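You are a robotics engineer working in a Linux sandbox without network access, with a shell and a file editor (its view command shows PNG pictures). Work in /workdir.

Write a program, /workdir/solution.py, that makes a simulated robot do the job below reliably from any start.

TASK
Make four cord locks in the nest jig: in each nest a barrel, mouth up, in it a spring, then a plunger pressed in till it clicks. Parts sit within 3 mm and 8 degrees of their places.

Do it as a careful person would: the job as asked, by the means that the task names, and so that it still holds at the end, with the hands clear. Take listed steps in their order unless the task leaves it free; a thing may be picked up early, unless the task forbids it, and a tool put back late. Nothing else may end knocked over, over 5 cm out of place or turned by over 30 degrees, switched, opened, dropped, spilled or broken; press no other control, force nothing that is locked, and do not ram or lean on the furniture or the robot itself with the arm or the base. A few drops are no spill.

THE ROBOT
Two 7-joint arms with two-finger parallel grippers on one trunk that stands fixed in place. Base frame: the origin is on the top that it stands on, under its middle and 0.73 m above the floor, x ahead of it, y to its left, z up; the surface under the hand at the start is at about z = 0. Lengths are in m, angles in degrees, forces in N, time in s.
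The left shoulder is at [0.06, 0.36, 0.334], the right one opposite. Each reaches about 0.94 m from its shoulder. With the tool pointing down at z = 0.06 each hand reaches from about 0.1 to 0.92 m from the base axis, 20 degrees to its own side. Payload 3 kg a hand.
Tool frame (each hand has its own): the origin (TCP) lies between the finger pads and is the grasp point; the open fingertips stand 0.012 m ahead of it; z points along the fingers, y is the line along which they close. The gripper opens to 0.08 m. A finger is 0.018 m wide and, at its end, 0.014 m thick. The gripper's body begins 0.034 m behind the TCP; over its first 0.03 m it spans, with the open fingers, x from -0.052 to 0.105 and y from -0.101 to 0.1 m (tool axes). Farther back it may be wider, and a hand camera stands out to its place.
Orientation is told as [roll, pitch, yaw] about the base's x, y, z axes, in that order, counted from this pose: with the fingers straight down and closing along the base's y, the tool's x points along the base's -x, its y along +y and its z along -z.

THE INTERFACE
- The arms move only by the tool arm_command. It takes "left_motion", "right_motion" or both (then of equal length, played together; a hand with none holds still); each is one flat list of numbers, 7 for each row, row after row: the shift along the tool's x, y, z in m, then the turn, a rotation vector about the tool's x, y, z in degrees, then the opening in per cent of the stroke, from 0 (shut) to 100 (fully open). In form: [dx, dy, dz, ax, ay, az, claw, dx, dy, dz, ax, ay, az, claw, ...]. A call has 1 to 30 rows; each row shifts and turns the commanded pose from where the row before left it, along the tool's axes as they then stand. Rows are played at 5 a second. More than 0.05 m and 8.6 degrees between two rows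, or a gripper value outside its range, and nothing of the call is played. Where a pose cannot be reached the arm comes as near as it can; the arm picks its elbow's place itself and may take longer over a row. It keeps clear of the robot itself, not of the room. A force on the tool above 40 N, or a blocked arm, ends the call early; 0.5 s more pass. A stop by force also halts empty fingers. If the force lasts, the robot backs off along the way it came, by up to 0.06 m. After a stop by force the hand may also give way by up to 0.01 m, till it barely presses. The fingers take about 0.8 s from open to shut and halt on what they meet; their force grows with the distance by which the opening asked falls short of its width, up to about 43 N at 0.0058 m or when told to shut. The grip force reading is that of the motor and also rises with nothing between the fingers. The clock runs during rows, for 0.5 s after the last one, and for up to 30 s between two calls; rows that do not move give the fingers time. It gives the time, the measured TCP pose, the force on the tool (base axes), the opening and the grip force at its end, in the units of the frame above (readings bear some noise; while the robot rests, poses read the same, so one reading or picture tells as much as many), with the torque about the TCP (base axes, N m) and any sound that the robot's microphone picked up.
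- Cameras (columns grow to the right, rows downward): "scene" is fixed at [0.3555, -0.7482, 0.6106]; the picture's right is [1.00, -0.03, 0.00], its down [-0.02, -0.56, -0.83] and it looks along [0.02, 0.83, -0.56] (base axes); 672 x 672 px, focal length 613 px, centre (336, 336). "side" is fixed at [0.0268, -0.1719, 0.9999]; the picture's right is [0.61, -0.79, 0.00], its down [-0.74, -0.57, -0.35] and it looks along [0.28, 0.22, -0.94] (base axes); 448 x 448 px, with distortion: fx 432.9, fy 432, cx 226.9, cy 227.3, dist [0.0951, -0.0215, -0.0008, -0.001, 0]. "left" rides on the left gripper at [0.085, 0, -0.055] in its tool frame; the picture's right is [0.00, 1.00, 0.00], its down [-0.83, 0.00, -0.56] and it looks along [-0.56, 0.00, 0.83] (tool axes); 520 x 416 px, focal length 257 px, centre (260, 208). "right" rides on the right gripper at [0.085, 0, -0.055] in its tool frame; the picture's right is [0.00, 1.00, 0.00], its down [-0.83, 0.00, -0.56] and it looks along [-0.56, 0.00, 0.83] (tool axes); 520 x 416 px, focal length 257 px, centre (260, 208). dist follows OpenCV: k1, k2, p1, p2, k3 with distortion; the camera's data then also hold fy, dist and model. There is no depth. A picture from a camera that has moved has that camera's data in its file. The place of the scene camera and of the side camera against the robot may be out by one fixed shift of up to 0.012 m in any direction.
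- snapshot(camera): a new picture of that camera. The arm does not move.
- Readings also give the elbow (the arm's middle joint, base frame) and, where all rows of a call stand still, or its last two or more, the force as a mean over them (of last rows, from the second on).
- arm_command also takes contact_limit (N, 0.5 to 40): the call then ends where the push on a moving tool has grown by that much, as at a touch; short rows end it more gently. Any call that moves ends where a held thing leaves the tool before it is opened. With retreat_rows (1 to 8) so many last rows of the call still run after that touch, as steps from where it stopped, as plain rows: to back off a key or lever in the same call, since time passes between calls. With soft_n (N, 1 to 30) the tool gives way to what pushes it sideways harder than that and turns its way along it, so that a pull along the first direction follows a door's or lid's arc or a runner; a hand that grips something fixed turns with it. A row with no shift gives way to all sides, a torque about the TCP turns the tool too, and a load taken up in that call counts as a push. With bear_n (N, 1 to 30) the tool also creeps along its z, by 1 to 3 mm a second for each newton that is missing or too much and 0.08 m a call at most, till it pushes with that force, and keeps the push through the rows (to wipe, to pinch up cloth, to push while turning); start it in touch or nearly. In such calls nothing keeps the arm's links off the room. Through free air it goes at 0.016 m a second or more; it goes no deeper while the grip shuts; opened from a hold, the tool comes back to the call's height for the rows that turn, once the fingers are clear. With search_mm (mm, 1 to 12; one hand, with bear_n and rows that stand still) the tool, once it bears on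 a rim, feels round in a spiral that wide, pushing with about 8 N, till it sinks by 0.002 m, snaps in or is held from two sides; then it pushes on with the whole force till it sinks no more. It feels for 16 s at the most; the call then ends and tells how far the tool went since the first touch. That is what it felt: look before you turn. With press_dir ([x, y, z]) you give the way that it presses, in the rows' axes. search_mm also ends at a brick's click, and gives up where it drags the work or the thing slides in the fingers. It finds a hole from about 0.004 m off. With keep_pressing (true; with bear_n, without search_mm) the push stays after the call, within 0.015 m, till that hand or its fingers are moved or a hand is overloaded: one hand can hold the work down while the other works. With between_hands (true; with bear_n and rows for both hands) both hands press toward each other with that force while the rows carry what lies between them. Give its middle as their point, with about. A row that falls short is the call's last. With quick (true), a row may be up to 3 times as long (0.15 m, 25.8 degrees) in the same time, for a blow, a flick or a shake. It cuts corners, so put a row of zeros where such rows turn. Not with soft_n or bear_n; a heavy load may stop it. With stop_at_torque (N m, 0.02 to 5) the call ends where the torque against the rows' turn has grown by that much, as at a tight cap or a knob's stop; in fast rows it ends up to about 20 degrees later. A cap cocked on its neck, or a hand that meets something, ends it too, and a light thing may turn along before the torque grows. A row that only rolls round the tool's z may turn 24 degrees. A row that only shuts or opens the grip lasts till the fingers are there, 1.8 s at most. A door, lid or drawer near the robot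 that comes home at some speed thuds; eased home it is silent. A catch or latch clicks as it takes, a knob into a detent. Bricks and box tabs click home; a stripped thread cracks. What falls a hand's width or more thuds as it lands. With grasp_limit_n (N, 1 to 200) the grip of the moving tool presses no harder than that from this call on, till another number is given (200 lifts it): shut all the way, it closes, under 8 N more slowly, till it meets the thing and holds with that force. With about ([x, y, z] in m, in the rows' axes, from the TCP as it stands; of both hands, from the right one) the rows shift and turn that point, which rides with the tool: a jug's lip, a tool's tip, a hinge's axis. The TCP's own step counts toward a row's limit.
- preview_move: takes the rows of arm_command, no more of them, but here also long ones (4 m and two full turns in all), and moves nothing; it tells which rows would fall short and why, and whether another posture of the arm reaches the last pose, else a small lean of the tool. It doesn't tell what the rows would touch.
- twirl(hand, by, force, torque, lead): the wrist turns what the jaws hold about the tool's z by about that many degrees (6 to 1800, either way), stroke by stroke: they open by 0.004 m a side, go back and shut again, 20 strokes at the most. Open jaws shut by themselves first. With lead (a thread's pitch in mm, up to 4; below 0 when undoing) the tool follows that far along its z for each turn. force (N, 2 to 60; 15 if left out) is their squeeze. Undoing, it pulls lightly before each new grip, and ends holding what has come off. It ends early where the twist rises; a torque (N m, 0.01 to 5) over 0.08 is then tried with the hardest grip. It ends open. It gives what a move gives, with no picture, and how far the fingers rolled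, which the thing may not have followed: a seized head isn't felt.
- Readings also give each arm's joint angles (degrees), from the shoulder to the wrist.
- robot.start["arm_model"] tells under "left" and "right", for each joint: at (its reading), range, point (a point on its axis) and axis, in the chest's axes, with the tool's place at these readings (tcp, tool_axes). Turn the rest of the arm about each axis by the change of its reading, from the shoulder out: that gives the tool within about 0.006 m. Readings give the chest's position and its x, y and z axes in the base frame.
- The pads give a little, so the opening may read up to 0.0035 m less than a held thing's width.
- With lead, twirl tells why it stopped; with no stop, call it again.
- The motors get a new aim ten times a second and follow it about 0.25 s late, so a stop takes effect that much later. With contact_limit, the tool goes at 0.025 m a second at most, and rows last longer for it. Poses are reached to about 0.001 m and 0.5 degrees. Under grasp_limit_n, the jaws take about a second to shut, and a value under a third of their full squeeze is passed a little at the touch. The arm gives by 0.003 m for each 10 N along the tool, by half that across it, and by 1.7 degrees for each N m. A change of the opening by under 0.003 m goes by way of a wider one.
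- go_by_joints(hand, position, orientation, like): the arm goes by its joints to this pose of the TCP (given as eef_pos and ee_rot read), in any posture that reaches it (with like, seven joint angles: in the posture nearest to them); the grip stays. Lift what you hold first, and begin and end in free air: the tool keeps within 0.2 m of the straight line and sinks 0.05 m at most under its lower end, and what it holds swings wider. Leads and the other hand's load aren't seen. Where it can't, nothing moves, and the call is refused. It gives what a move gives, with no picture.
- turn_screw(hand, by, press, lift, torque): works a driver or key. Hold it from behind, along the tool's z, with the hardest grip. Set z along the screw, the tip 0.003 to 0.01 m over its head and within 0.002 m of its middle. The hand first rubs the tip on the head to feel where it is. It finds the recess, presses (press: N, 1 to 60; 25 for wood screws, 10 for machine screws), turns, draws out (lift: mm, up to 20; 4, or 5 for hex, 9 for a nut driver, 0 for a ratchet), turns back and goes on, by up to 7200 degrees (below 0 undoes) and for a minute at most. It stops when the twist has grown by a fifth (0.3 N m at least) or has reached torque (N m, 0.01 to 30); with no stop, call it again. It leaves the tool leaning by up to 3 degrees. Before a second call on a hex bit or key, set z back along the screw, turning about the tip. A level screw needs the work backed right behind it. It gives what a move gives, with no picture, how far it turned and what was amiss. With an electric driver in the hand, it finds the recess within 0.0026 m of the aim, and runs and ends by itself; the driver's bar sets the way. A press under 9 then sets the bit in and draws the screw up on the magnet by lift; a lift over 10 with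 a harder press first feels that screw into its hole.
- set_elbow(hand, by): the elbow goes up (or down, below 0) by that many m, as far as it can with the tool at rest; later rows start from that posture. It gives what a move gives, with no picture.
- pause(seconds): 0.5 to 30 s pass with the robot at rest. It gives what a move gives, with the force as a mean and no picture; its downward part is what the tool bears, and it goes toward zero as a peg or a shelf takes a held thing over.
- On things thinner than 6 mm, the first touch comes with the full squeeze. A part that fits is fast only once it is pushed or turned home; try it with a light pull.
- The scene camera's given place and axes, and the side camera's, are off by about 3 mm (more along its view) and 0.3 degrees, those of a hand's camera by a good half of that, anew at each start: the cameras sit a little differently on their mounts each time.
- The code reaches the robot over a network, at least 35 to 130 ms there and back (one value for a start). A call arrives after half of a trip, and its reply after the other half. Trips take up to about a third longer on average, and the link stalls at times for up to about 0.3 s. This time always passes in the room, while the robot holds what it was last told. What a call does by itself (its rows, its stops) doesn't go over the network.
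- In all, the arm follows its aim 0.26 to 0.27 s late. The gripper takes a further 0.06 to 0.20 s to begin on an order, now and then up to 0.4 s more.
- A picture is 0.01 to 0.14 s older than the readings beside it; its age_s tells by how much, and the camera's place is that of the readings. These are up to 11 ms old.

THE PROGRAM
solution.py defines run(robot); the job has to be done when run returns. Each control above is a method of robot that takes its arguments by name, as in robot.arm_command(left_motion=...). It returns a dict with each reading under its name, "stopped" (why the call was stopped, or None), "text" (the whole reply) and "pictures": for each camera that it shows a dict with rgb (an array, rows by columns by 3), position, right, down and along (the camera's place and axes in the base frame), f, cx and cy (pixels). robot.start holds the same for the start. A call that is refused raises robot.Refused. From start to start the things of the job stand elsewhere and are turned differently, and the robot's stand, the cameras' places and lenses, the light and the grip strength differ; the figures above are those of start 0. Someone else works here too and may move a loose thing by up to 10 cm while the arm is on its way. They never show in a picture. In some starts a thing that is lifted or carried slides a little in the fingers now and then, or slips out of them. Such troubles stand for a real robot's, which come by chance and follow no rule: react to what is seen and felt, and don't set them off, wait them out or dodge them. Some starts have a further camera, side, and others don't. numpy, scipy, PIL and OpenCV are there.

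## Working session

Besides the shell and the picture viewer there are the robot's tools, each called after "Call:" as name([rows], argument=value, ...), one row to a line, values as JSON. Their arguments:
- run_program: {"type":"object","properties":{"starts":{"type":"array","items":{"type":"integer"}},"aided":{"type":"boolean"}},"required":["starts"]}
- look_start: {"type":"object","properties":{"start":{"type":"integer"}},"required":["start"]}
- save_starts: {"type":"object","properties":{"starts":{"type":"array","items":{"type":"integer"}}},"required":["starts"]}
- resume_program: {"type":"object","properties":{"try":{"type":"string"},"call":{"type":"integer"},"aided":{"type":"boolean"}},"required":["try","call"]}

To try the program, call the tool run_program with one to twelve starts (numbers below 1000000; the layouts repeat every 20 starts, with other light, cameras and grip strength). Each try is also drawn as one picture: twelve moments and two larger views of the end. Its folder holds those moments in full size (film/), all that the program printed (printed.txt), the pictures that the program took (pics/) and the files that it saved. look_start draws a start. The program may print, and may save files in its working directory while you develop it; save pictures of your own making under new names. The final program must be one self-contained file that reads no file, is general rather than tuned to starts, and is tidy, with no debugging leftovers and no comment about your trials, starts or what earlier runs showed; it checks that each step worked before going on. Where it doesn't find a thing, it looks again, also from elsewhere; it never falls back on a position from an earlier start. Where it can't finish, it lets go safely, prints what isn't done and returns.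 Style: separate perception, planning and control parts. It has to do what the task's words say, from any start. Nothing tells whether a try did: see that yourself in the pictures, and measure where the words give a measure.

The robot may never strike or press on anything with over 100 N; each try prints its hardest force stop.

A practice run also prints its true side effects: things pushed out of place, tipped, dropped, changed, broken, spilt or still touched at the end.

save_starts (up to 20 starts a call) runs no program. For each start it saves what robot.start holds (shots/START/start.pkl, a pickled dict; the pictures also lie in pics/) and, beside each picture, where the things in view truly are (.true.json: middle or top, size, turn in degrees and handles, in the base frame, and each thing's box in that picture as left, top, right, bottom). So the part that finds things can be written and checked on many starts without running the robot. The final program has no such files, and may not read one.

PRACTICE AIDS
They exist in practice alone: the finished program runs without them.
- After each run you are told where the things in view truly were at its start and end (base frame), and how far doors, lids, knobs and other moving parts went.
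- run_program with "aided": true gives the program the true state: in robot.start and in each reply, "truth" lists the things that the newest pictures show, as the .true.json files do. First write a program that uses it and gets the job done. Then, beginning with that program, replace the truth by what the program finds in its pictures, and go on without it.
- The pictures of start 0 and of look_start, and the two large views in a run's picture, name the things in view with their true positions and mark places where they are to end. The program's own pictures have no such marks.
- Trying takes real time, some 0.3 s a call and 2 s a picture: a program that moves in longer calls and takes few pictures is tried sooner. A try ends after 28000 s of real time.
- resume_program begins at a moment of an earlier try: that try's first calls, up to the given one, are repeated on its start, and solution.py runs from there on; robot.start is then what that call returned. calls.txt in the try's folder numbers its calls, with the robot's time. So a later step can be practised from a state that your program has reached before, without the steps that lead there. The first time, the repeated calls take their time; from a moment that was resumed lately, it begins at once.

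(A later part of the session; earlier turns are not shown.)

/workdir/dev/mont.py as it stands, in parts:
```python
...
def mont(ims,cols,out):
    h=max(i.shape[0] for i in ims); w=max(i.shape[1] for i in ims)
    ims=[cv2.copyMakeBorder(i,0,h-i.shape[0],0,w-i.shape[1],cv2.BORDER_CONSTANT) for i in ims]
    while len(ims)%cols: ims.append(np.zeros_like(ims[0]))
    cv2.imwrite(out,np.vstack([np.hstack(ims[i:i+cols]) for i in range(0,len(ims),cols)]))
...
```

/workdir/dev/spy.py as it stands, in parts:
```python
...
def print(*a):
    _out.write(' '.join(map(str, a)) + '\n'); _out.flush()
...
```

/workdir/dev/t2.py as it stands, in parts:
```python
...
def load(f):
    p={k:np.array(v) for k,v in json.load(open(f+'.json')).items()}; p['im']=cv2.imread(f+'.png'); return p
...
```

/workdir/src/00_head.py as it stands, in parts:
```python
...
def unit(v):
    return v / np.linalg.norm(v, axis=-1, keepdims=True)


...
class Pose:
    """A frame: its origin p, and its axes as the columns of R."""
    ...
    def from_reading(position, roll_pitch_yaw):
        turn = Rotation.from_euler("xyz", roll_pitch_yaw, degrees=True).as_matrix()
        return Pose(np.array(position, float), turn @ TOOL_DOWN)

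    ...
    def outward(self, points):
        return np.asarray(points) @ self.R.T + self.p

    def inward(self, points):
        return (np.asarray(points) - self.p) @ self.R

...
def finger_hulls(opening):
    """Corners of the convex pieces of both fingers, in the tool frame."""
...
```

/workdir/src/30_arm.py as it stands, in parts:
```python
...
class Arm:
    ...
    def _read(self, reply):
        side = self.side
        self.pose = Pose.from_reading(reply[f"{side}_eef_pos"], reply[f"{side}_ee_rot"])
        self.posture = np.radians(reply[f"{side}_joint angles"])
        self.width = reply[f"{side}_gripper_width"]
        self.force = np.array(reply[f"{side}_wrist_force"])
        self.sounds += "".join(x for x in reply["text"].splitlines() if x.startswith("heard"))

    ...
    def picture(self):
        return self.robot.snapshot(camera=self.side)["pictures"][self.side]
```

Call:
run_program(starts=[5,12,13,14,17,18,19], aided=true)

```text
start 5: the program ran to its end; ended at 85 s after 70 calls; force stops 0; side effects: none; picture: runs/007_start5/film.png
truly, at the start (base frame, m): big ball barrel middle [0.152, -0.024, 0.012], turned 50.0 degrees; big ball barrel middle [0.195, 0.097, 0.012], turned 114.0 degrees; short steel spring middle [0.169, 0.032, 0.003], turned 59.0 degrees; big ball barrel middle [0.34, 0.342, 0.012], turned 49.0 degrees; short steel spring middle [0.397, 0.065, 0.003], turned -176.0 degrees; big ball barrel middle [0.365, 0.025, 0.012], turned -179.0 degrees; big plunger middle [0.376, 0.116, 0.01], turned -1.0 degrees; big plunger middle [0.206, 0.036, 0.01], turned 118.0 degrees; big plunger middle [0.349, 0.068, 0.01], turned 45.0 degrees; big plunger middle [0.229, 0.103, 0.01], turned 97.0 degrees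; palm press leaflet middle [0.554, -0.49, 0.133], turned -90.0 degrees; spacer sleeve middle [0.375, -0.29, 0.038], turned 90.0 degrees; set of cord locks leaflet middle [0.593, 0.063, 0.133], turned -80.0 degrees; spacer sleeve middle [0.375, -0.35, 0.038], turned 90.0 degrees; red barrel tray middle [0.315, 0.245, 0.006], turned -90.0 degrees; short steel spring coils middle [0.374, -0.079, 0.01], slid to 0.0 (shut 0.0, open 0.007)
truly, at the end (base frame, m): big ball barrel middle [0.152, -0.024, 0.012], turned 50.0 degrees; big ball barrel middle [0.195, 0.097, 0.012], turned 114.0 degrees; short steel spring middle [0.169, 0.032, 0.003], turned 59.0 degrees; big ball barrel middle [0.34, 0.342, 0.012], turned 49.0 degrees; big ball barrel middle [0.365, 0.025, 0.012], turned -179.0 degrees; big plunger middle [0.376, 0.116, 0.01], turned -1.0 degrees; big plunger middle [0.206, 0.036, 0.01], turned 118.0 degrees; big plunger middle [0.349, 0.068, 0.01], turned 45.0 degrees; big plunger middle [0.229, 0.103, 0.01], turned 97.0 degrees; palm press leaflet middle [0.554, -0.49, 0.133], turned -90.0 degrees; steel ram middle [0.38, -0.705, 0.057], turned 90.0 degrees; spacer sleeve middle [0.375, -0.35, 0.038], turned 90.0 degrees; green press bridge middle [0.315, -0.63, 0.012], turned 0.0 degrees; ram holder middle [0.38, -0.705, 0.019], turned -90.0 degrees; spacer sleeve middle [0.375, -0.29, 0.038], turned 90.0 degrees; black thumb nut middle [0.315, -0.345, 0.008], turned 90.0 degrees
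truly, parts that move: short steel spring coils slides from 0 (shut) to 7 (open) mm: 0 at the start, 0 to 0 on the way, 0 at the end

start 12: the program ran to its end; ended at 83 s after 70 calls; force stops 0; side effects: none; picture: runs/007_start12/film.png
truly, at the start (base frame, m): big ball barrel middle [0.207, -0.01, 0.012], turned -142.0 degrees; big ball barrel middle [0.244, 0.15, 0.016], turned 173.0 degrees; big ball barrel middle [0.428, -0.036, 0.012], turned -17.0 degrees; short steel spring middle [0.41, 0.059, 0.003], turned 50.0 degrees; big ball barrel middle [0.317, 0.319, 0.012], turned -166.0 degrees; short steel spring middle [0.432, 0.002, 0.003], turned -171.0 degrees; big plunger middle [0.225, -0.095, 0.01], turned -176.0 degrees; big plunger middle [0.376, -0.045, 0.01], turned 39.0 degrees; big plunger middle [0.061, -0.211, 0.01], turned 94.0 degrees; big plunger middle [0.491, -0.24, 0.01], turned -92.0 degrees; set of cord locks leaflet middle [0.576, 0.036, 0.133], turned -86.0 degrees; short steel spring coils middle [0.41, 0.059, 0.01], slid to 0.0 (shut 0.0, open 0.007); spacer sleeve middle [0.375, -0.34, 0.038], turned 90.0 degrees; short steel spring coils middle [0.432, 0.002, 0.01], slid to 0.0 (shut 0.0, open 0.007); short steel spring coils middle [0.367, -0.096, 0.01], slid to 0.0 (shut 0.0, open 0.007); palm press leaflet middle [0.554, -0.54, 0.133], turned -90.0 degrees
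truly, at the end (base frame, m): big ball barrel middle [0.207, -0.01, 0.012], turned -142.0 degrees; big ball barrel middle [0.244, 0.15, 0.016], turned 173.0 degrees; big ball barrel middle [0.428, -0.036, 0.012], turned -17.0 degrees; big ball barrel middle [0.317, 0.319, 0.012], turned -166.0 degrees; big plunger middle [0.225, -0.095, 0.01], turned -176.0 degrees; big plunger middle [0.376, -0.045, 0.01], turned 39.0 degrees; big plunger middle [0.061, -0.211, 0.01], turned 94.0 degrees; big plunger middle [0.491, -0.24, 0.01], turned -92.0 degrees; palm press leaflet middle [0.554, -0.54, 0.133], turned -90.0 degrees; spacer sleeve middle [0.375, -0.4, 0.038], turned 90.0 degrees; spacer sleeve middle [0.375, -0.34, 0.038], turned 90.0 degrees; steel ram middle [0.38, -0.755, 0.057], turned 90.0 degrees; black thumb nut middle [0.315, -0.395, 0.008], turned 90.0 degrees; funnel and spout holder middle [0.335, 0.69, 0.009], turned -90.0 degrees; green press bridge middle [0.315, -0.68, 0.012], turned 0.0 degrees; brass nest die middle [0.255, -0.405, 0.01], turned 90.0 degrees
truly, parts that move: short steel spring coils slides from 0 (shut) to 7 (open) mm: 0 at the start, 0 to 0 on the way, 0 at the end

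start 13: the program ran to its end; ended at 82 s after 70 calls; force stops 0; side effects: none; picture: runs/007_start13/film.png
truly, at the start (base frame, m): big ball barrel middle [0.234, 0.299, 0.012], turned -120.0 degrees; short steel spring middle [0.054, -0.122, 0.003], turned 125.0 degrees; big ball barrel middle [0.217, 0.115, 0.012], turned -93.0 degrees; big ball barrel middle [0.177, 0.267, 0.012], turned -22.0 degrees; short steel spring middle [0.437, -0.07, 0.003], turned 69.0 degrees; big ball barrel middle [0.217, -0.003, 0.012], turned 167.0 degrees; short steel spring middle [0.123, -0.123, 0.003], turned -135.0 degrees; big plunger middle [0.327, -0.327, 0.01], turned 32.0 degrees; big plunger middle [0.172, 0.027, 0.01], turned 121.0 degrees; big plunger middle [0.387, -0.279, 0.01], turned -160.0 degrees; big plunger middle [0.391, 0.076, 0.01], turned 3.0 degrees; set of cord locks leaflet middle [0.579, 0.062, 0.133], turned -88.0 degrees; short steel spring coils middle [0.437, -0.07, 0.01], slid to 0.0 (shut 0.0, open 0.007); red barrel tray middle [0.315, 0.195, 0.006], turned -90.0 degrees; short steel spring coils middle [0.375, -0.032, 0.01], slid to 0.0 (shut 0.0, open 0.007); spring and plunger holder middle [0.33, -0.195, 0.006], turned -90.0 degrees
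truly, at the end (base frame, m): big ball barrel middle [0.234, 0.299, 0.012], turned -120.0 degrees; short steel spring middle [0.054, -0.122, 0.003], turned 125.0 degrees; big ball barrel middle [0.217, 0.115, 0.012], turned -93.0 degrees; big ball barrel middle [0.177, 0.267, 0.012], turned -22.0 degrees; big ball barrel middle [0.217, -0.003, 0.012], turned 167.0 degrees; short steel spring middle [0.123, -0.123, 0.003], turned -135.0 degrees; big plunger middle [0.327, -0.327, 0.01], turned 32.0 degrees; big plunger middle [0.172, 0.027, 0.01], turned 121.0 degrees; big plunger middle [0.387, -0.279, 0.01], turned -160.0 degrees; big plunger middle [0.391, 0.076, 0.01], turned 3.0 degrees; palm press leaflet middle [0.554, -0.54, 0.133], turned -90.0 degrees; spacer sleeve middle [0.375, -0.4, 0.038], turned 90.0 degrees; spacer sleeve middle [0.375, -0.34, 0.038], turned 90.0 degrees; steel ram middle [0.38, -0.755, 0.057], turned 90.0 degrees; black thumb nut middle [0.315, -0.395, 0.008], turned 90.0 degrees; funnel and spout holder middle [0.335, 0.69, 0.009], turned -90.0 degrees
truly, parts that move: short steel spring coils slides from 0 (shut) to 7 (open) mm: 0 at the start, 0 to 0 on the way, 0 at the end

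start 14: the program ran to its end; ended at 82 s after 70 calls; force stops 0; side effects: none; picture: runs/007_start14/film.png
truly, at the start (base frame, m): big ball barrel middle [0.37, 0.024, 0.012], turned 57.0 degrees; big ball barrel middle [0.279, 0.134, 0.016], turned -56.0 degrees; short steel spring middle [0.087, 0.05, 0.003], turned 69.0 degrees; big ball barrel middle [0.193, -0.122, 0.012], turned 18.0 degrees; short steel spring middle [0.185, 0.01, 0.003], turned 58.0 degrees; big ball barrel middle [0.342, -0.073, 0.012], turned 140.0 degrees; short steel spring middle [0.322, 0.066, 0.003], turned -26.0 degrees; big plunger middle [0.274, -0.343, 0.01], turned -64.0 degrees; big plunger middle [0.365, -0.152, 0.01], turned -64.0 degrees; big plunger middle [0.06, -0.072, 0.01], turned -10.0 degrees; big plunger middle [0.416, -0.231, 0.01], turned -166.0 degrees; set of cord locks leaflet middle [0.517, -0.1, 0.133], turned -86.0 degrees; spacer sleeve middle [0.325, -0.39, 0.038], turned 90.0 degrees; short steel spring coils middle [0.322, 0.066, 0.01], slid to 0.0 (shut 0.0, open 0.007); spacer sleeve middle [0.325, -0.45, 0.038], turned 90.0 degrees; spring and plunger holder middle [0.28, -0.245, 0.006], turned -90.0 degrees
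truly, at the end (base frame, m): big ball barrel middle [0.37, 0.024, 0.012], turned 57.0 degrees; big ball barrel middle [0.279, 0.134, 0.016], turned -56.0 degrees; big ball barrel middle [0.193, -0.122, 0.012], turned 18.0 degrees; big ball barrel middle [0.342, -0.073, 0.012], turned 140.0 degrees; big plunger middle [0.274, -0.343, 0.01], turned -64.0 degrees; big plunger middle [0.365, -0.152, 0.01], turned -64.0 degrees; big plunger middle [0.06, -0.072, 0.01], turned -10.0 degrees; big plunger middle [0.416, -0.231, 0.01], turned -166.0 degrees; palm press leaflet middle [0.504, -0.59, 0.133], turned -90.0 degrees; spacer sleeve middle [0.325, -0.45, 0.038], turned 90.0 degrees; spacer sleeve middle [0.325, -0.39, 0.038], turned 90.0 degrees; black thumb nut middle [0.265, -0.445, 0.008], turned 90.0 degrees; funnel and spout holder middle [0.285, 0.64, 0.009], turned -90.0 degrees; yellow inlet funnel middle [0.285, 0.71, 0.031], turned 90.0 degrees; brass nest die middle [0.205, -0.455, 0.01], turned 90.0 degrees; steel ram middle [0.33, -0.805, 0.057], turned 90.0 degrees
truly, parts that move: short steel spring coils slides from 0 (shut) to 7 (open) mm: 0 at the start, 0 to 0 on the way, 0 at the end

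start 17: the program ran to its end; ended at 79 s after 70 calls; force stops 0; side effects: none; picture: runs/007_start17/film.png
truly, at the start (base frame, m): big ball barrel middle [0.353, 0.224, 0.012], turned 160.0 degrees; short steel spring middle [0.15, -0.177, 0.003], turned -136.0 degrees; big ball barrel middle [0.074, -0.068, 0.012], turned 19.0 degrees; short steel spring middle [0.335, -0.426, 0.003], turned -27.0 degrees; big ball barrel middle [0.141, -0.101, 0.012], turned 46.0 degrees; short steel spring middle [0.352, -0.212, 0.003], turned 4.0 degrees; big ball barrel middle [0.205, -0.114, 0.012], turned 38.0 degrees; short steel spring middle [0.407, -0.147, 0.003], turned 172.0 degrees; big plunger middle [0.24, 0.013, 0.01], turned -47.0 degrees; big plunger middle [0.492, -0.323, 0.01], turned -125.0 degrees; big plunger middle [0.309, -0.031, 0.019], turned -60.0 degrees; big plunger middle [0.383, -0.393, 0.01], turned 108.0 degrees; set of cord locks leaflet middle [0.557, -0.067, 0.133], turned -97.0 degrees; spacer sleeve middle [0.375, -0.44, 0.038], turned 90.0 degrees; spacer sleeve middle [0.375, -0.5, 0.038], turned 90.0 degrees; short steel spring coils middle [0.335, -0.426, 0.01], slid to 0.0 (shut 0.0, open 0.007)
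truly, at the end (base frame, m): big ball barrel middle [0.353, 0.224, 0.012], turned 160.0 degrees; short steel spring middle [0.15, -0.177, 0.003], turned -136.0 degrees; big ball barrel middle [0.074, -0.068, 0.012], turned 19.0 degrees; short steel spring middle [0.335, -0.426, 0.003], turned -27.0 degrees; big ball barrel middle [0.141, -0.101, 0.012], turned 46.0 degrees; big ball barrel middle [0.205, -0.114, 0.012], turned 38.0 degrees; short steel spring middle [0.407, -0.147, 0.003], turned 172.0 degrees; big plunger middle [0.24, 0.013, 0.01], turned -47.0 degrees; big plunger middle [0.492, -0.323, 0.01], turned -125.0 degrees; big plunger middle [0.309, -0.031, 0.019], turned -60.0 degrees; big plunger middle [0.383, -0.393, 0.01], turned 108.0 degrees; spacer sleeve middle [0.375, -0.5, 0.038], turned 90.0 degrees; palm press leaflet middle [0.554, -0.64, 0.133], turned -90.0 degrees; spacer sleeve middle [0.375, -0.44, 0.038], turned 90.0 degrees; yellow inlet funnel middle [0.335, 0.66, 0.031], turned 90.0 degrees; black thumb nut middle [0.315, -0.495, 0.008], turned 90.0 degrees
truly, parts that move: short steel spring coils slides from 0 (shut) to 7 (open) mm: 0 at the start, 0 to 0 on the way, 0 at the end

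start 18: the program ran to its end; ended at 82 s after 70 calls; force stops 0; side effects: none; picture: runs/007_start18/film.png
truly, at the start (base frame, m): big ball barrel middle [0.153, -0.018, 0.012], turned -4.0 degrees; short steel spring middle [0.234, -0.009, 0.003], turned 112.0 degrees; big ball barrel middle [0.085, -0.006, 0.012], turned 57.0 degrees; short steel spring middle [0.206, -0.296, 0.003], turned -127.0 degrees; big ball barrel middle [0.399, -0.011, 0.012], turned 124.0 degrees; short steel spring middle [0.441, 0.101, 0.003], turned -102.0 degrees; big ball barrel middle [0.206, -0.062, 0.012], turned -142.0 degrees; short steel spring middle [0.433, -0.375, 0.003], turned -14.0 degrees; big plunger middle [0.223, -0.089, 0.009], turned 167.0 degrees; big plunger middle [0.417, -0.175, 0.01], turned 74.0 degrees; big plunger middle [0.384, -0.069, 0.01], turned -151.0 degrees; big plunger middle [0.204, -0.347, 0.01], turned 141.0 degrees; set of cord locks leaflet middle [0.581, -0.101, 0.133], turned -97.0 degrees; palm press leaflet middle [0.554, -0.59, 0.133], turned -90.0 degrees; spacer sleeve middle [0.375, -0.45, 0.038], turned 90.0 degrees; spacer sleeve middle [0.375, -0.39, 0.038], turned 90.0 degrees
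truly, at the end (base frame, m): big ball barrel middle [0.153, -0.018, 0.012], turned -4.0 degrees; short steel spring middle [0.234, -0.009, 0.003], turned 112.0 degrees; big ball barrel middle [0.085, -0.006, 0.012], turned 57.0 degrees; short steel spring middle [0.206, -0.296, 0.003], turned -127.0 degrees; big ball barrel middle [0.399, -0.011, 0.012], turned 124.0 degrees; short steel spring middle [0.441, 0.101, 0.003], turned -102.0 degrees; big ball barrel middle [0.206, -0.062, 0.012], turned -142.0 degrees; big plunger middle [0.223, -0.089, 0.009], turned 167.0 degrees; big plunger middle [0.417, -0.175, 0.01], turned 74.0 degrees; big plunger middle [0.384, -0.069, 0.01], turned -151.0 degrees; big plunger middle [0.204, -0.347, 0.01], turned 141.0 degrees; palm press leaflet middle [0.554, -0.59, 0.133], turned -90.0 degrees; spacer sleeve middle [0.375, -0.45, 0.038], turned 90.0 degrees; spacer sleeve middle [0.375, -0.39, 0.038], turned 90.0 degrees; black thumb nut middle [0.315, -0.445, 0.008], turned 90.0 degrees; short steel spring coils middle [0.433, -0.375, 0.01], slid to 0.0 (shut 0.0, open 0.007)
truly, parts that move: short steel spring coils slides from 0 (shut) to 7 (open) mm: 0 at the start, 0 to 0 on the way, 0 at the end

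start 19: the program ran to its end; ended at 84 s after 70 calls; force stops 0; side effects: none; picture: runs/007_start19/film.png
truly, at the start (base frame, m): big ball barrel middle [0.205, -0.027, 0.012], turned -136.0 degrees; big ball barrel middle [0.164, -0.108, 0.012], turned 49.0 degrees; big ball barrel middle [0.155, 0.004, 0.012], turned 5.0 degrees; big ball barrel middle [0.164, 0.105, 0.012], turned -162.0 degrees; big plunger middle [0.245, -0.079, 0.01], turned 46.0 degrees; big plunger middle [0.37, -0.085, 0.01], turned 137.0 degrees; big plunger middle [0.321, -0.314, 0.01], turned 35.0 degrees; palm press leaflet middle [0.554, -0.54, 0.133], turned -90.0 degrees; spacer sleeve middle [0.375, -0.4, 0.038], turned 90.0 degrees; spacer sleeve middle [0.375, -0.34, 0.038], turned 90.0 degrees; set of cord locks leaflet middle [0.579, -0.039, 0.133], turned -78.0 degrees; short steel spring coils middle [0.339, -0.275, 0.01], slid to 0.0 (shut 0.0, open 0.007); black thumb nut middle [0.315, -0.395, 0.008], turned 90.0 degrees; black thumb nut middle [0.27, -0.34, 0.008], turned 90.0 degrees; short steel spring coils middle [0.405, 0.12, 0.01], slid to 0.0 (shut 0.0, open 0.007); spring and plunger holder middle [0.33, -0.195, 0.006], turned -90.0 degrees
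truly, at the end (base frame, m): big ball barrel middle [0.205, -0.027, 0.012], turned -136.0 degrees; big ball barrel middle [0.164, -0.108, 0.012], turned 49.0 degrees; big ball barrel middle [0.155, 0.004, 0.012], turned 5.0 degrees; big ball barrel middle [0.164, 0.105, 0.012], turned -162.0 degrees; big plunger middle [0.245, -0.079, 0.01], turned 46.0 degrees; big plunger middle [0.37, -0.085, 0.01], turned 137.0 degrees; big plunger middle [0.321, -0.314, 0.01], turned 35.0 degrees; palm press leaflet middle [0.554, -0.54, 0.133], turned -90.0 degrees; spacer sleeve middle [0.375, -0.4, 0.038], turned 90.0 degrees; spacer sleeve middle [0.375, -0.34, 0.038], turned 90.0 degrees; steel ram middle [0.38, -0.755, 0.057], turned 90.0 degrees; black thumb nut middle [0.315, -0.395, 0.008], turned 90.0 degrees; funnel and spout holder middle [0.335, 0.69, 0.009], turned -90.0 degrees; green press bridge middle [0.315, -0.68, 0.012], turned 0.0 degrees; brass nest die middle [0.255, -0.405, 0.01], turned 90.0 degrees; yellow inlet funnel middle [0.335, 0.76, 0.031], turned 90.0 degrees
truly, parts that move: short steel spring coils slides from 0 (shut) to 7 (open) mm: 0 at the start, 0 to 0 on the way, 0 at the end
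```

```bash
cd /workdir; grep -e setback -e REFUSED -e real -e '^J' -e press runs/0{07,08,09,10,11,12,13}*/out.txt | cut -c1-250
```

```text
runs/007_start12/out.txt:J [0.305 0.    0.   ]
runs/007_start12/out.txt:J [0.305 0.    0.   ]
runs/007_start12/out.txt:real 46 cpu 1
runs/007_start13/out.txt:J [0.305 0.    0.   ]
runs/007_start13/out.txt:J [0.305 0.    0.   ]
runs/007_start13/out.txt:real 45 cpu 1
runs/007_start14/out.txt:J [ 0.255 -0.05   0.   ]
runs/007_start14/out.txt:J [ 0.255 -0.05   0.   ]
runs/007_start14/out.txt:real 45 cpu 1
runs/007_start17/out.txt:J [ 0.305 -0.1    0.   ]
runs/007_start17/out.txt:J [ 0.305 -0.1    0.   ]
runs/007_start17/out.txt:real 44 cpu 1
runs/007_start18/out.txt:J [ 0.305 -0.05   0.   ]
runs/007_start18/out.txt:J [ 0.305 -0.05   0.   ]
runs/007_start18/out.txt:real 47 cpu 1
runs/007_start19/out.txt:J [0.305 0.    0.   ]
runs/007_start19/out.txt:J [0.305 0.    0.   ]
runs/007_start19/out.txt:real 47 cpu 1
runs/007_start5/out.txt:J [0.305 0.05  0.   ]
runs/007_start5/out.txt:J [0.305 0.05  0.   ]
runs/007_start5/out.txt:real 48 cpu 1grep: runs/008*/out.txt: No such file or directory
grep: runs/009*/out.txt: No such file or directory
grep: runs/010*/out.txt: No such file or directory
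grep: runs/011*/out.txt: No such file or directory
grep: runs/012*/out.txt: No such file or directory
grep: runs/013*/out.txt: No such file or directory
```

```bash
cd /workdir; cat > dev/data.py <<'EOF'
import pickle,glob,sys,time,json
sys.path.insert(0,'/workdir/dev'); from mont import mont
exec(''.join(open(f).read() for f in sorted(glob.glob('/workdir/src/*.py'))))
np.set_printoptions(suppress=True,precision=4,linewidth=200)
def shots(run):
    out=[]
    with open(f'/workdir/runs/{run}/shots.pkl','rb') as f:
        while True:
            try: s=pickle.load(f)
            except EOFError: break
            s['pic']['rgb']=cv2.imdecode(s['pic']['rgb'],1); h=s['side']
            s['tool']=Pose.from_reading(s['last'][h+'_eef_pos'],s['last'][h+'_ee_rot']); s['width']=s['last'][h+'_gripper_width']
            out.append(s)
    return out
SURV=['006_start2']+['007_start%d'%s for s in (5,12,13,14,17,18,19)]
def truthJ(run): return np.array([float(x) for x in [l for l in open(f'/workdir/runs/{run}/out.txt') if l.startswith('J ')][0][3:-2].split()])
def things(S):
    T={}
    for s in S:
        for t in s['truth'] or []:
            n=t['name'].replace(' coils','')
            T.setdefault((n,*t['centre'][:2]),t)
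    return T
EOF
cat > dev/t4.py <<'EOF'
from data import *
ims=[]
for run,k in ((SURV[0],3),(SURV[0],5),(SURV[3],5),(SURV[5],2)):
    s=shots(run)[k]; rgb=s['pic']['rgb']; L=np.log(cv2.GaussianBlur(rgb.astype(np.float32),(0,0),0.8)+4)
    a=L[...,2]-L[...,0]; b=L[...,1]-(L[...,0]+L[...,2])/2
    y=(L[...,2]-L[...,1]); r=L[...,0]-L[...,1]
    print(run,np.median(y),np.median(r))
    cm=lambda x,lo,hi:cv2.applyColorMap(np.clip((x-lo)/(hi-lo)*255,0,255).astype(np.uint8),cv2.COLORMAP_TURBO)
    ims+=[rgb[...,::-1],cm(y,-.55,0.05),cm(r,0,.35)]
mont(ims,3,'v/a.png')
EOF
python3 dev/t4.py
```

```text
006_start2 -0.20650005 0.1386373
006_start2 -0.29348075 0.17328215
007_start13 -0.28552675 0.13920772
007_start17 -0.17650032 0.12847614
```

View /workdir/v/a.png

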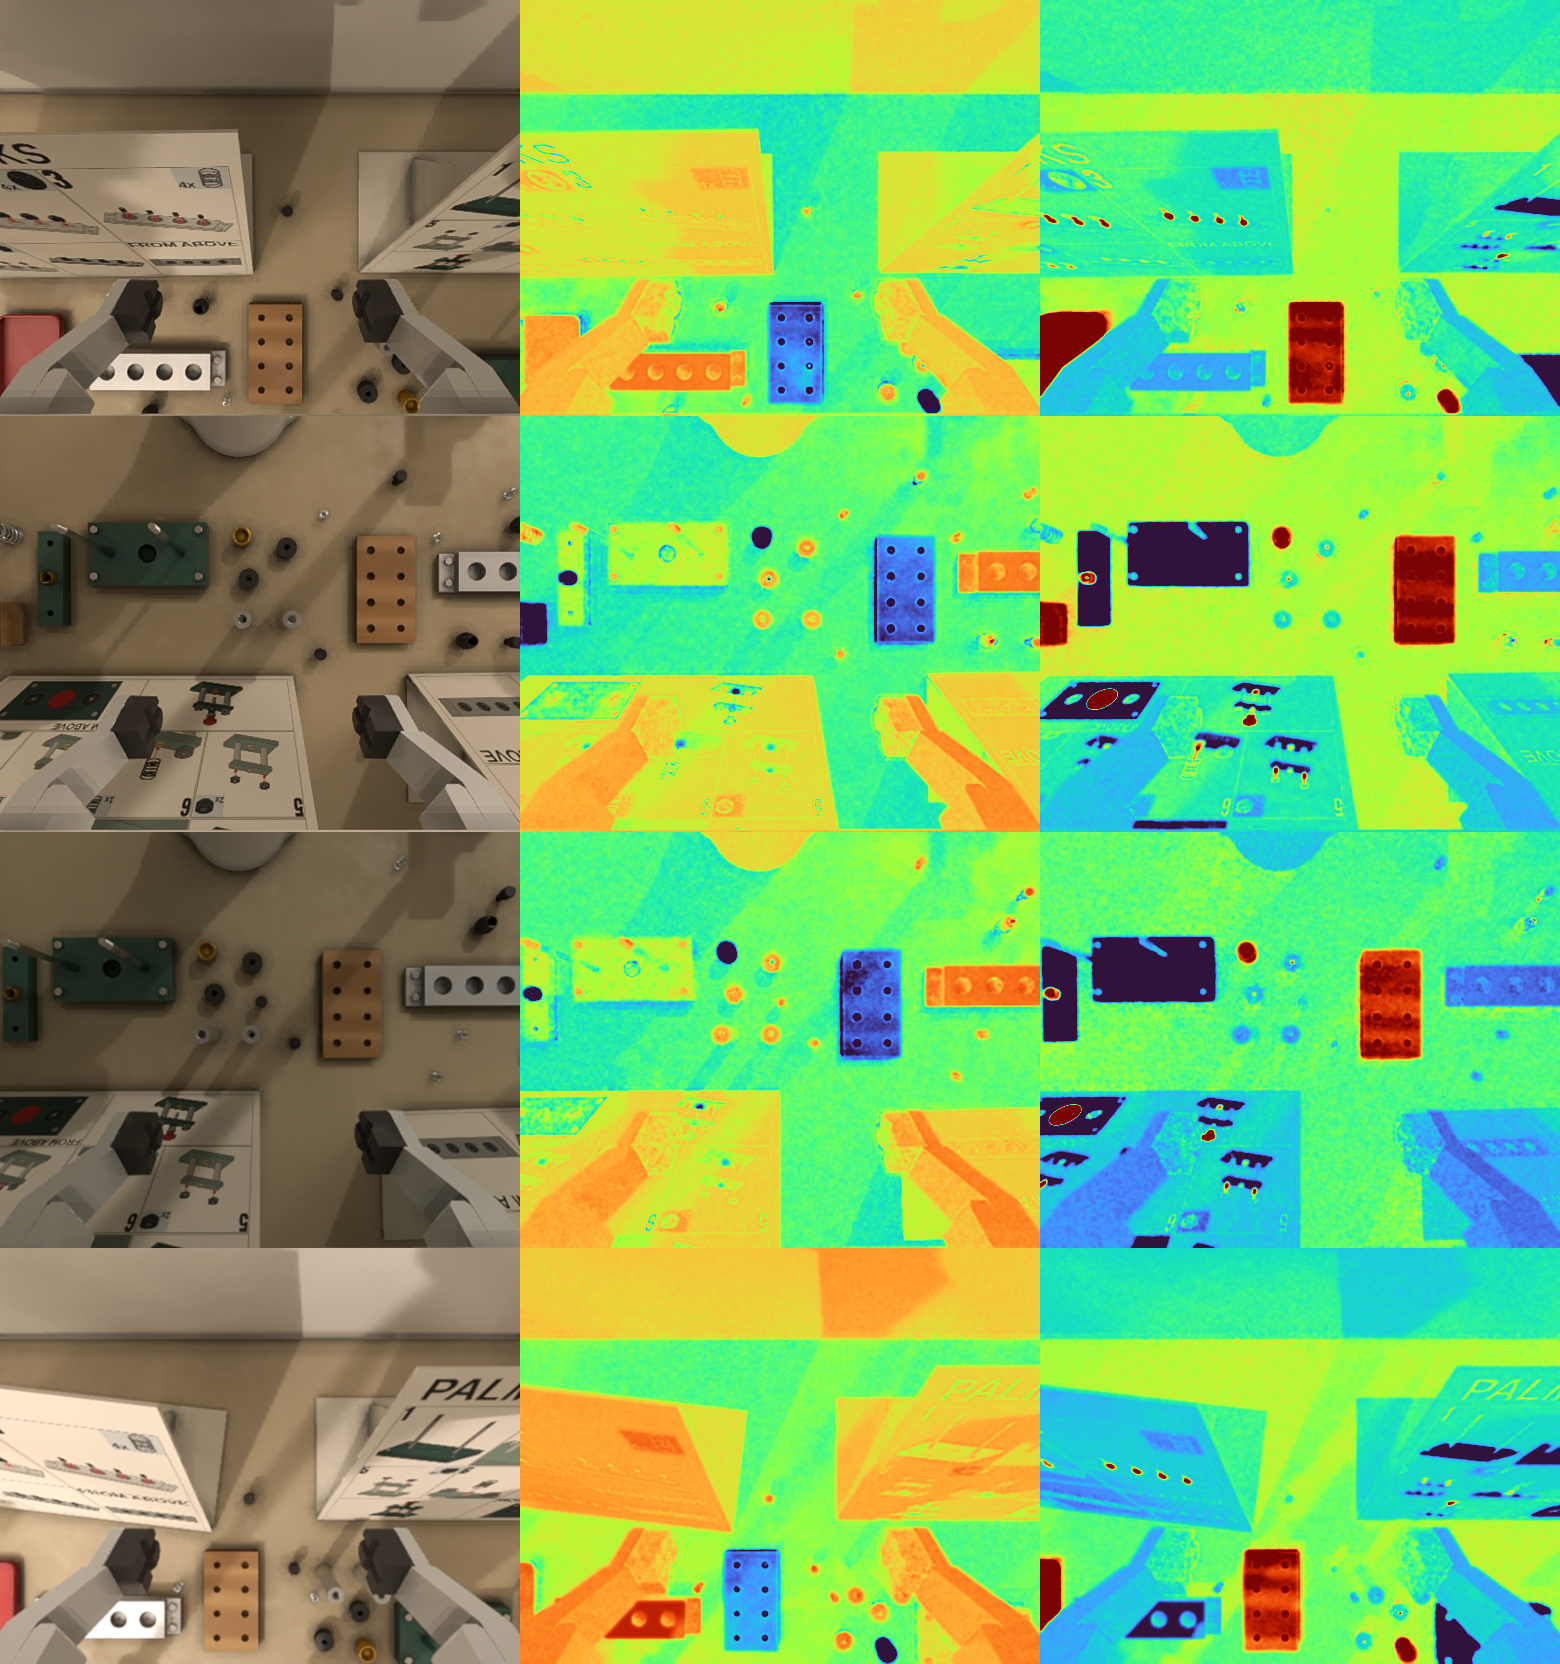

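```bash
cd /workdir; cat > src/10_view.py <<'EOF'


# ======================================================================================
# Perception
# ======================================================================================

BENCH_X, BENCH_Y = (-0.05, 0.75), (-0.62, 0.58)
CELL = 0.002


def bench_grid(z, cell=CELL):
    """Points of a level grid over the bench: rows run along x, columns along y."""
    xs, ys = (np.arange(round((b - a) / cell)) * cell + a for a, b in (BENCH_X, BENCH_Y))
    return np.stack(np.broadcast_arrays(xs[:, None], ys, z), -1).astype(np.float32)


def disc(radius):
    size = 2 * int(round(radius)) + 1
    return cv2.getStructuringElement(cv2.MORPH_ELLIPSE, (size, size))


def blur(image, sigma):
    return cv2.GaussianBlur(image.astype(np.float32), (0, 0), sigma)


def sample(image, pixels, outside=0.0):
    """Values of an image at a two-dimensional array of (column, row) pairs."""
    return cv2.remap(image, pixels.astype(np.float32), None, cv2.INTER_LINEAR,
                     borderMode=cv2.BORDER_CONSTANT, borderValue=outside)


def peak_places(profiles, picks):
    """Refines one index for each profile to the place of the maximum beside it."""
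    picks = np.clip(picks, 1, profiles.shape[1] - 2)
    before, at, after = (profiles[np.arange(len(picks)), picks + d] for d in (-1, 0, 1))
    bend = np.minimum(before - 2 * at + after, -1e-9)
    return picks + np.clip(0.5 * (before - after) / bend, -1, 1)


@dataclass
class Camera:
    """What is learnt about a hand's camera: its mounting error and the bench's hue in it."""
    error: np.ndarray = field(default_factory=lambda: np.zeros(6))
    bench_hue: np.ndarray = field(default_factory=lambda: np.zeros(2))


class View:
    """A picture of a hand's camera, and where it was taken."""

    def __init__(self, picture, camera, tool, opening):
        self.rgb = picture["rgb"]
        self.camera, self.tool, self.opening = camera, tool, opening
        axes = np.column_stack([picture[name] for name in ("right", "down", "along")])
        self.stated = Pose(np.array(picture["position"]), axes)
        self.focal = picture["f"]
        self.middle = np.array([picture["cx"], picture["cy"]]) - 0.5

    @property
    def eye(self):
        shift, turn = self.camera.error.reshape(2, 3)
        turn = Rotation.from_rotvec(turn).as_matrix()
        return Pose(self.stated.outward(shift), self.stated.R @ turn)

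    def project(self, points):
        local = self.eye.inward(points)
        pixels = local[..., :2] / np.maximum(local[..., 2:], 1e-3) * self.focal + self.middle
        return np.clip(pixels, -5000, 5000)

    def rays(self, pixels):
        flat = (pixels - self.middle) / self.focal
        return unit(np.concatenate([flat, np.ones_like(flat[..., :1])], -1)) @ self.eye.R.T

    def on_level(self, pixels, z):
        rays, origin = self.rays(pixels), self.eye.p
        return origin + rays * (z - origin[2]) / np.minimum(rays[..., 2:], -1e-3)

    def pixel_size(self, point):
        return np.linalg.norm(point - self.eye.p) / self.focal

    def stencil(self, hulls, grow=0):
        """The pixels covered by convex things, each given by its corners."""
        mask = np.zeros(self.rgb.shape[:2], np.uint8)
        for corners in hulls:
            outline = cv2.convexHull(self.project(corners).round().astype(np.int32))
            cv2.fillConvexPoly(mask, outline, 1)
        return cv2.dilate(mask, disc(grow)) > 0

    @cached_property
    def clear(self):
        """1 where the own fingers do not block the picture."""
        fingers = [self.tool.outward(hull) for hull in finger_hulls(self.opening)]
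        return np.float32(~self.stencil(fingers, grow=3 if self.camera.error.any() else 9))

    @cached_property
    def grey(self):
        return blur(self.rgb.mean(2), 0.5)

    @cached_property
    def raw_hue(self):
        """Log ratios of blue to green and of red to green, which shade hardly changes."""
        red, green, blue = np.log(blur(self.rgb, 0.8) + 4).transpose(2, 0, 1)
        return np.dstack([blue - green, red - green])

    @property
    def hue(self):
        return self.raw_hue - np.float32(self.camera.bench_hue)

    def look_up(self, image, points):
        """Values of an image at a two-dimensional array of points; NaN where they are not seen."""
        pixels = self.project(points)
        values = sample(image, pixels)
        values[sample(self.clear, pixels) < 0.99] = np.nan
        return values


def median_of_views(layers, least=1):
    """The median over views, leaving out NaN; 0 where fewer than least views see a point."""
    layers = np.sort(layers, axis=0)
    count = np.isfinite(layers).sum(0)
    lower, upper = (np.take_along_axis(layers, index[None], 0)[0]
                    for index in (np.maximum(count - 1, 0) // 2, count // 2))
    return np.where(count >= least, (lower + upper) / 2, 0).astype(np.float32)


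def learn_bench_hue(views):
    """Takes the prevailing hue of the ground in front of the robot for the bench's."""
    ground = bench_grid(0.0, 0.01)
    ground = ground[None, (np.abs(ground[..., 0] - 0.24) < 0.16) & (np.abs(ground[..., 1]) < 0.3)]
    for view in views:
        hues = [v.look_up(v.raw_hue, ground)[0] for v in views if v.camera is view.camera]
        view.camera.bench_hue = np.nanmedian(np.vstack(hues), 0)
EOF
cat > dev/t5.py <<'EOF'
from data import *
def rims(v,C,r,z,win):
    ang=np.linspace(0,2*np.pi,40,endpoint=False); rad=r+np.arange(-win,win,0.0002)
    out=[]
    for k,c in enumerate(C):
        d=np.c_[np.cos(ang),np.sin(ang),0*ang]
        prof=v.look_up(v.grey,c+d[:,None]*rad[:,None]); ok=np.isfinite(prof).all(1)
        g=ndimage.gaussian_filter1d(np.nan_to_num(prof),0.5*v.pixel_size(c)/0.0002,axis=1,order=1)
        at=peak_places(g,g.argmax(1)); P=c+d*(rad[0]+at*0.0002)[:,None]
        out.append(np.c_[v.project(P),np.full(40,k)][ok])
    return np.vstack(out)
for run in SURV:
    S=shots(run); J=truthJ(run); cams={h:Camera() for h in ('left','right')}
    V=[View(s['pic'],cams[s['side']],s['tool'],s['width']) for s in S]
    V=[v for v in V if v.tool.p[2]<.25]
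    def nests(x): return np.array([[x[0]-np.sin(x[2])*k*x[4],x[1]+np.cos(x[2])*k*x[4],x[3]] for k in (-1.5,-.5,.5,1.5)])
    x=np.r_[J[:2],0,.018,.045,.0135,np.zeros(12),0,0,0,0,0,0]
    def setx(x):
        for i,c in enumerate(cams.values()):
            c.error=x[6+6*i:12+6*i].copy()
            for v in V:
                if v.camera is c: v.focal=256.8+x[18+i]*1000*FREE; v.middle=np.array([259.5,207.5])+x[20+2*i:22+2*i]*1000*FREE
    for FREE in (0,1):
      for win in (.005,.002):
        setx(x); E=[rims(v,nests(x),x[5],x[3],win) for v in V]
        def res(x):
            setx(x); N=nests(x)
            return np.concatenate([(np.linalg.norm(v.on_level(e[:,:2],x[3])-N[e[:,2].astype(int)],axis=1)-x[5])/v.pixel_size(J) for v,e in zip(V,E)]+[x[18:]])
        r=least_squares(res,x,loss='cauchy',f_scale=.3,x_scale=1e-3,diff_step=None); x=r.x
      print(run,FREE,'J',((x[:2]-J[:2])*1e3).round(2),np.degrees(x[2]).round(2),(x[3:6]*1e3).round(2),'L',(x[6:9]*1e3).round(1),np.degrees(x[9:12]).round(2),'R',(x[12:15]*1e3).round(1),np.degrees(x[15:18]).round(2),(x[18:]*1e3).round(1) if FREE else '','med',np.median(abs(r.fun)).round(3))
EOF
python3 dev/t5.py
```

```text
006_start2 0 J [-0.7   0.19] -0.05 [17.   44.99 13.27] L [1.7 0.8 2. ] [0.1  0.06 0.07] R [ 0.9 -0.6 -2.2] [0.1  0.01 0.11]  med 0.209
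006_start2 1 J [-0.71  0.12] -0.05 [16.97 44.99 13.27] L [1.6 0.9 3.3] [0.81 0.14 0.05] R [ 0.6 -0.6 -2.4] [ 0.08 -0.06  0.13] [-2.7  0.4  0.5 -3.  -0.7 -0. ] med 0.209
007_start5 0 J [0.18 0.37] 0.09 [16.71 45.04 13.31] L [1.1 1.1 2. ] [-0.    0.17 -0.07] R [-1.1 -0.6  1.7] [-0.06 -0.15  0.1 ]  med 0.214
007_start5 1 J [0.19 0.39] 0.09 [16.85 45.05 13.31] L [1.2 1.3 2.8] [ 0.59  0.2  -0.07] R [-0.9 -0.4  1.9] [-0.16 -0.15  0.09] [-1.9 -0.5  0.2 -2.5  0.3  0.7] med 0.2
007_start12 0 J [-0.26 -0.52] -0.23 [18.18 45.   13.33] L [0.2 0.4 1.5] [ 0.2  -0.07  0.2 ] R [ 0.5 -0.5 -2.2] [0.25 0.05 0.34]  med 0.252
007_start12 1 J [-0.22 -0.52] -0.19 [18.28 45.01 13.34] L [0.2 0.5 1.4] [-0.08  0.06  0.14] R [ 0.7 -0.3 -1.4] [0.49 0.17 0.3 ] [ 0.1 -1.4  0.8  1.4  0.9 -0.9] med 0.245
007_start13 0 J [ 0.72 -0.8 ] -0.14 [16.63 45.   13.3 ] L [-2.  -0.7  3. ] [-0.12  0.15  0.32] R [ 0.6 -0.5 -0.9] [-0.08  0.01  0.36]  med 0.235
007_start13 1 J [ 0.72 -0.79] -0.14 [16.73 45.01 13.31] L [-2.1 -0.6  1.8] [-1.11 -0.03  0.36] R [ 0.7 -0.4 -0.6] [-0.    0.08  0.34] [ 2.4 -0.7 -1.1  4.5  0.5 -0.2] med 0.224
007_start14 0 J [0.6  0.07] 0.04 [17.4  44.92 13.29] L [-1.1  0.8  2.1] [0.07 0.21 0.06] R [ 1.1 -2.1  1.1] [-0.03  0.12 -0.09]  med 0.206
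007_start14 1 J [0.55 0.1 ] 0.02 [17.45 44.94 13.3 ] L [-1.2  0.8  2.4] [0.28 0.16 0.09] R [ 1.2 -2.1  1.2] [-0.55  0.12 -0.08] [-0.6 -0.3 -0.6 -0.9  0.1  2.5] med 0.206
007_start17 0 J [-0.1   1.07] 0.07 [17.07 45.2  13.31] L [0.5 0.  1.8] [ 0.51 -0.07  0.06] R [0.2 0.2 2. ] [ 0.   -0.03 -0.04]  med 0.268
007_start17 1 J [-0.09  1.06] 0.06 [17.04 45.23 13.32] L [ 0.6 -0.1  2. ] [ 1.39 -0.17  0.09] R [0.2 0.3 2.5] [ 0.03 -0.08 -0.02] [-0.8 -1.1 -0.4 -4.3 -0.4  0.1] med 0.253
007_start18 0 J [0.84 0.39] 0.02 [16.62 45.07 13.35] L [-0.8  0.7 -1. ] [0.12 0.09 0.04] R [1.7 1.1 0.9] [ 0.01 -0.03  0.09]  med 0.195
007_start18 1 J [0.83 0.37] 0.04 [16.66 45.08 13.36] L [-0.9  0.8 -0.8] [0.1  0.1  0.04] R [1.8 1.2 0.3] [-0.74  0.02  0.07] [-0.3  1.  -0.1  0.2  0.4  3.5] med 0.201
007_start19 0 J [-0.01 -0.47] -0.09 [17.02 44.96 13.3 ] L [-1.3 -1.1  0.5] [0.05 0.17 0.29] R [0.6 1.9 2.5] [-0.2   0.02  0.16]  med 0.232
007_start19 1 J [-0.02 -0.48] -0.1 [17.13 44.97 13.3 ] L [-1.4 -0.9  0. ] [-0.46  0.11  0.31] R [0.7 2.  3. ] [-0.01  0.    0.17] [ 1.  -1.2 -0.4  2.7  0.1 -0.6] med 0.217
```

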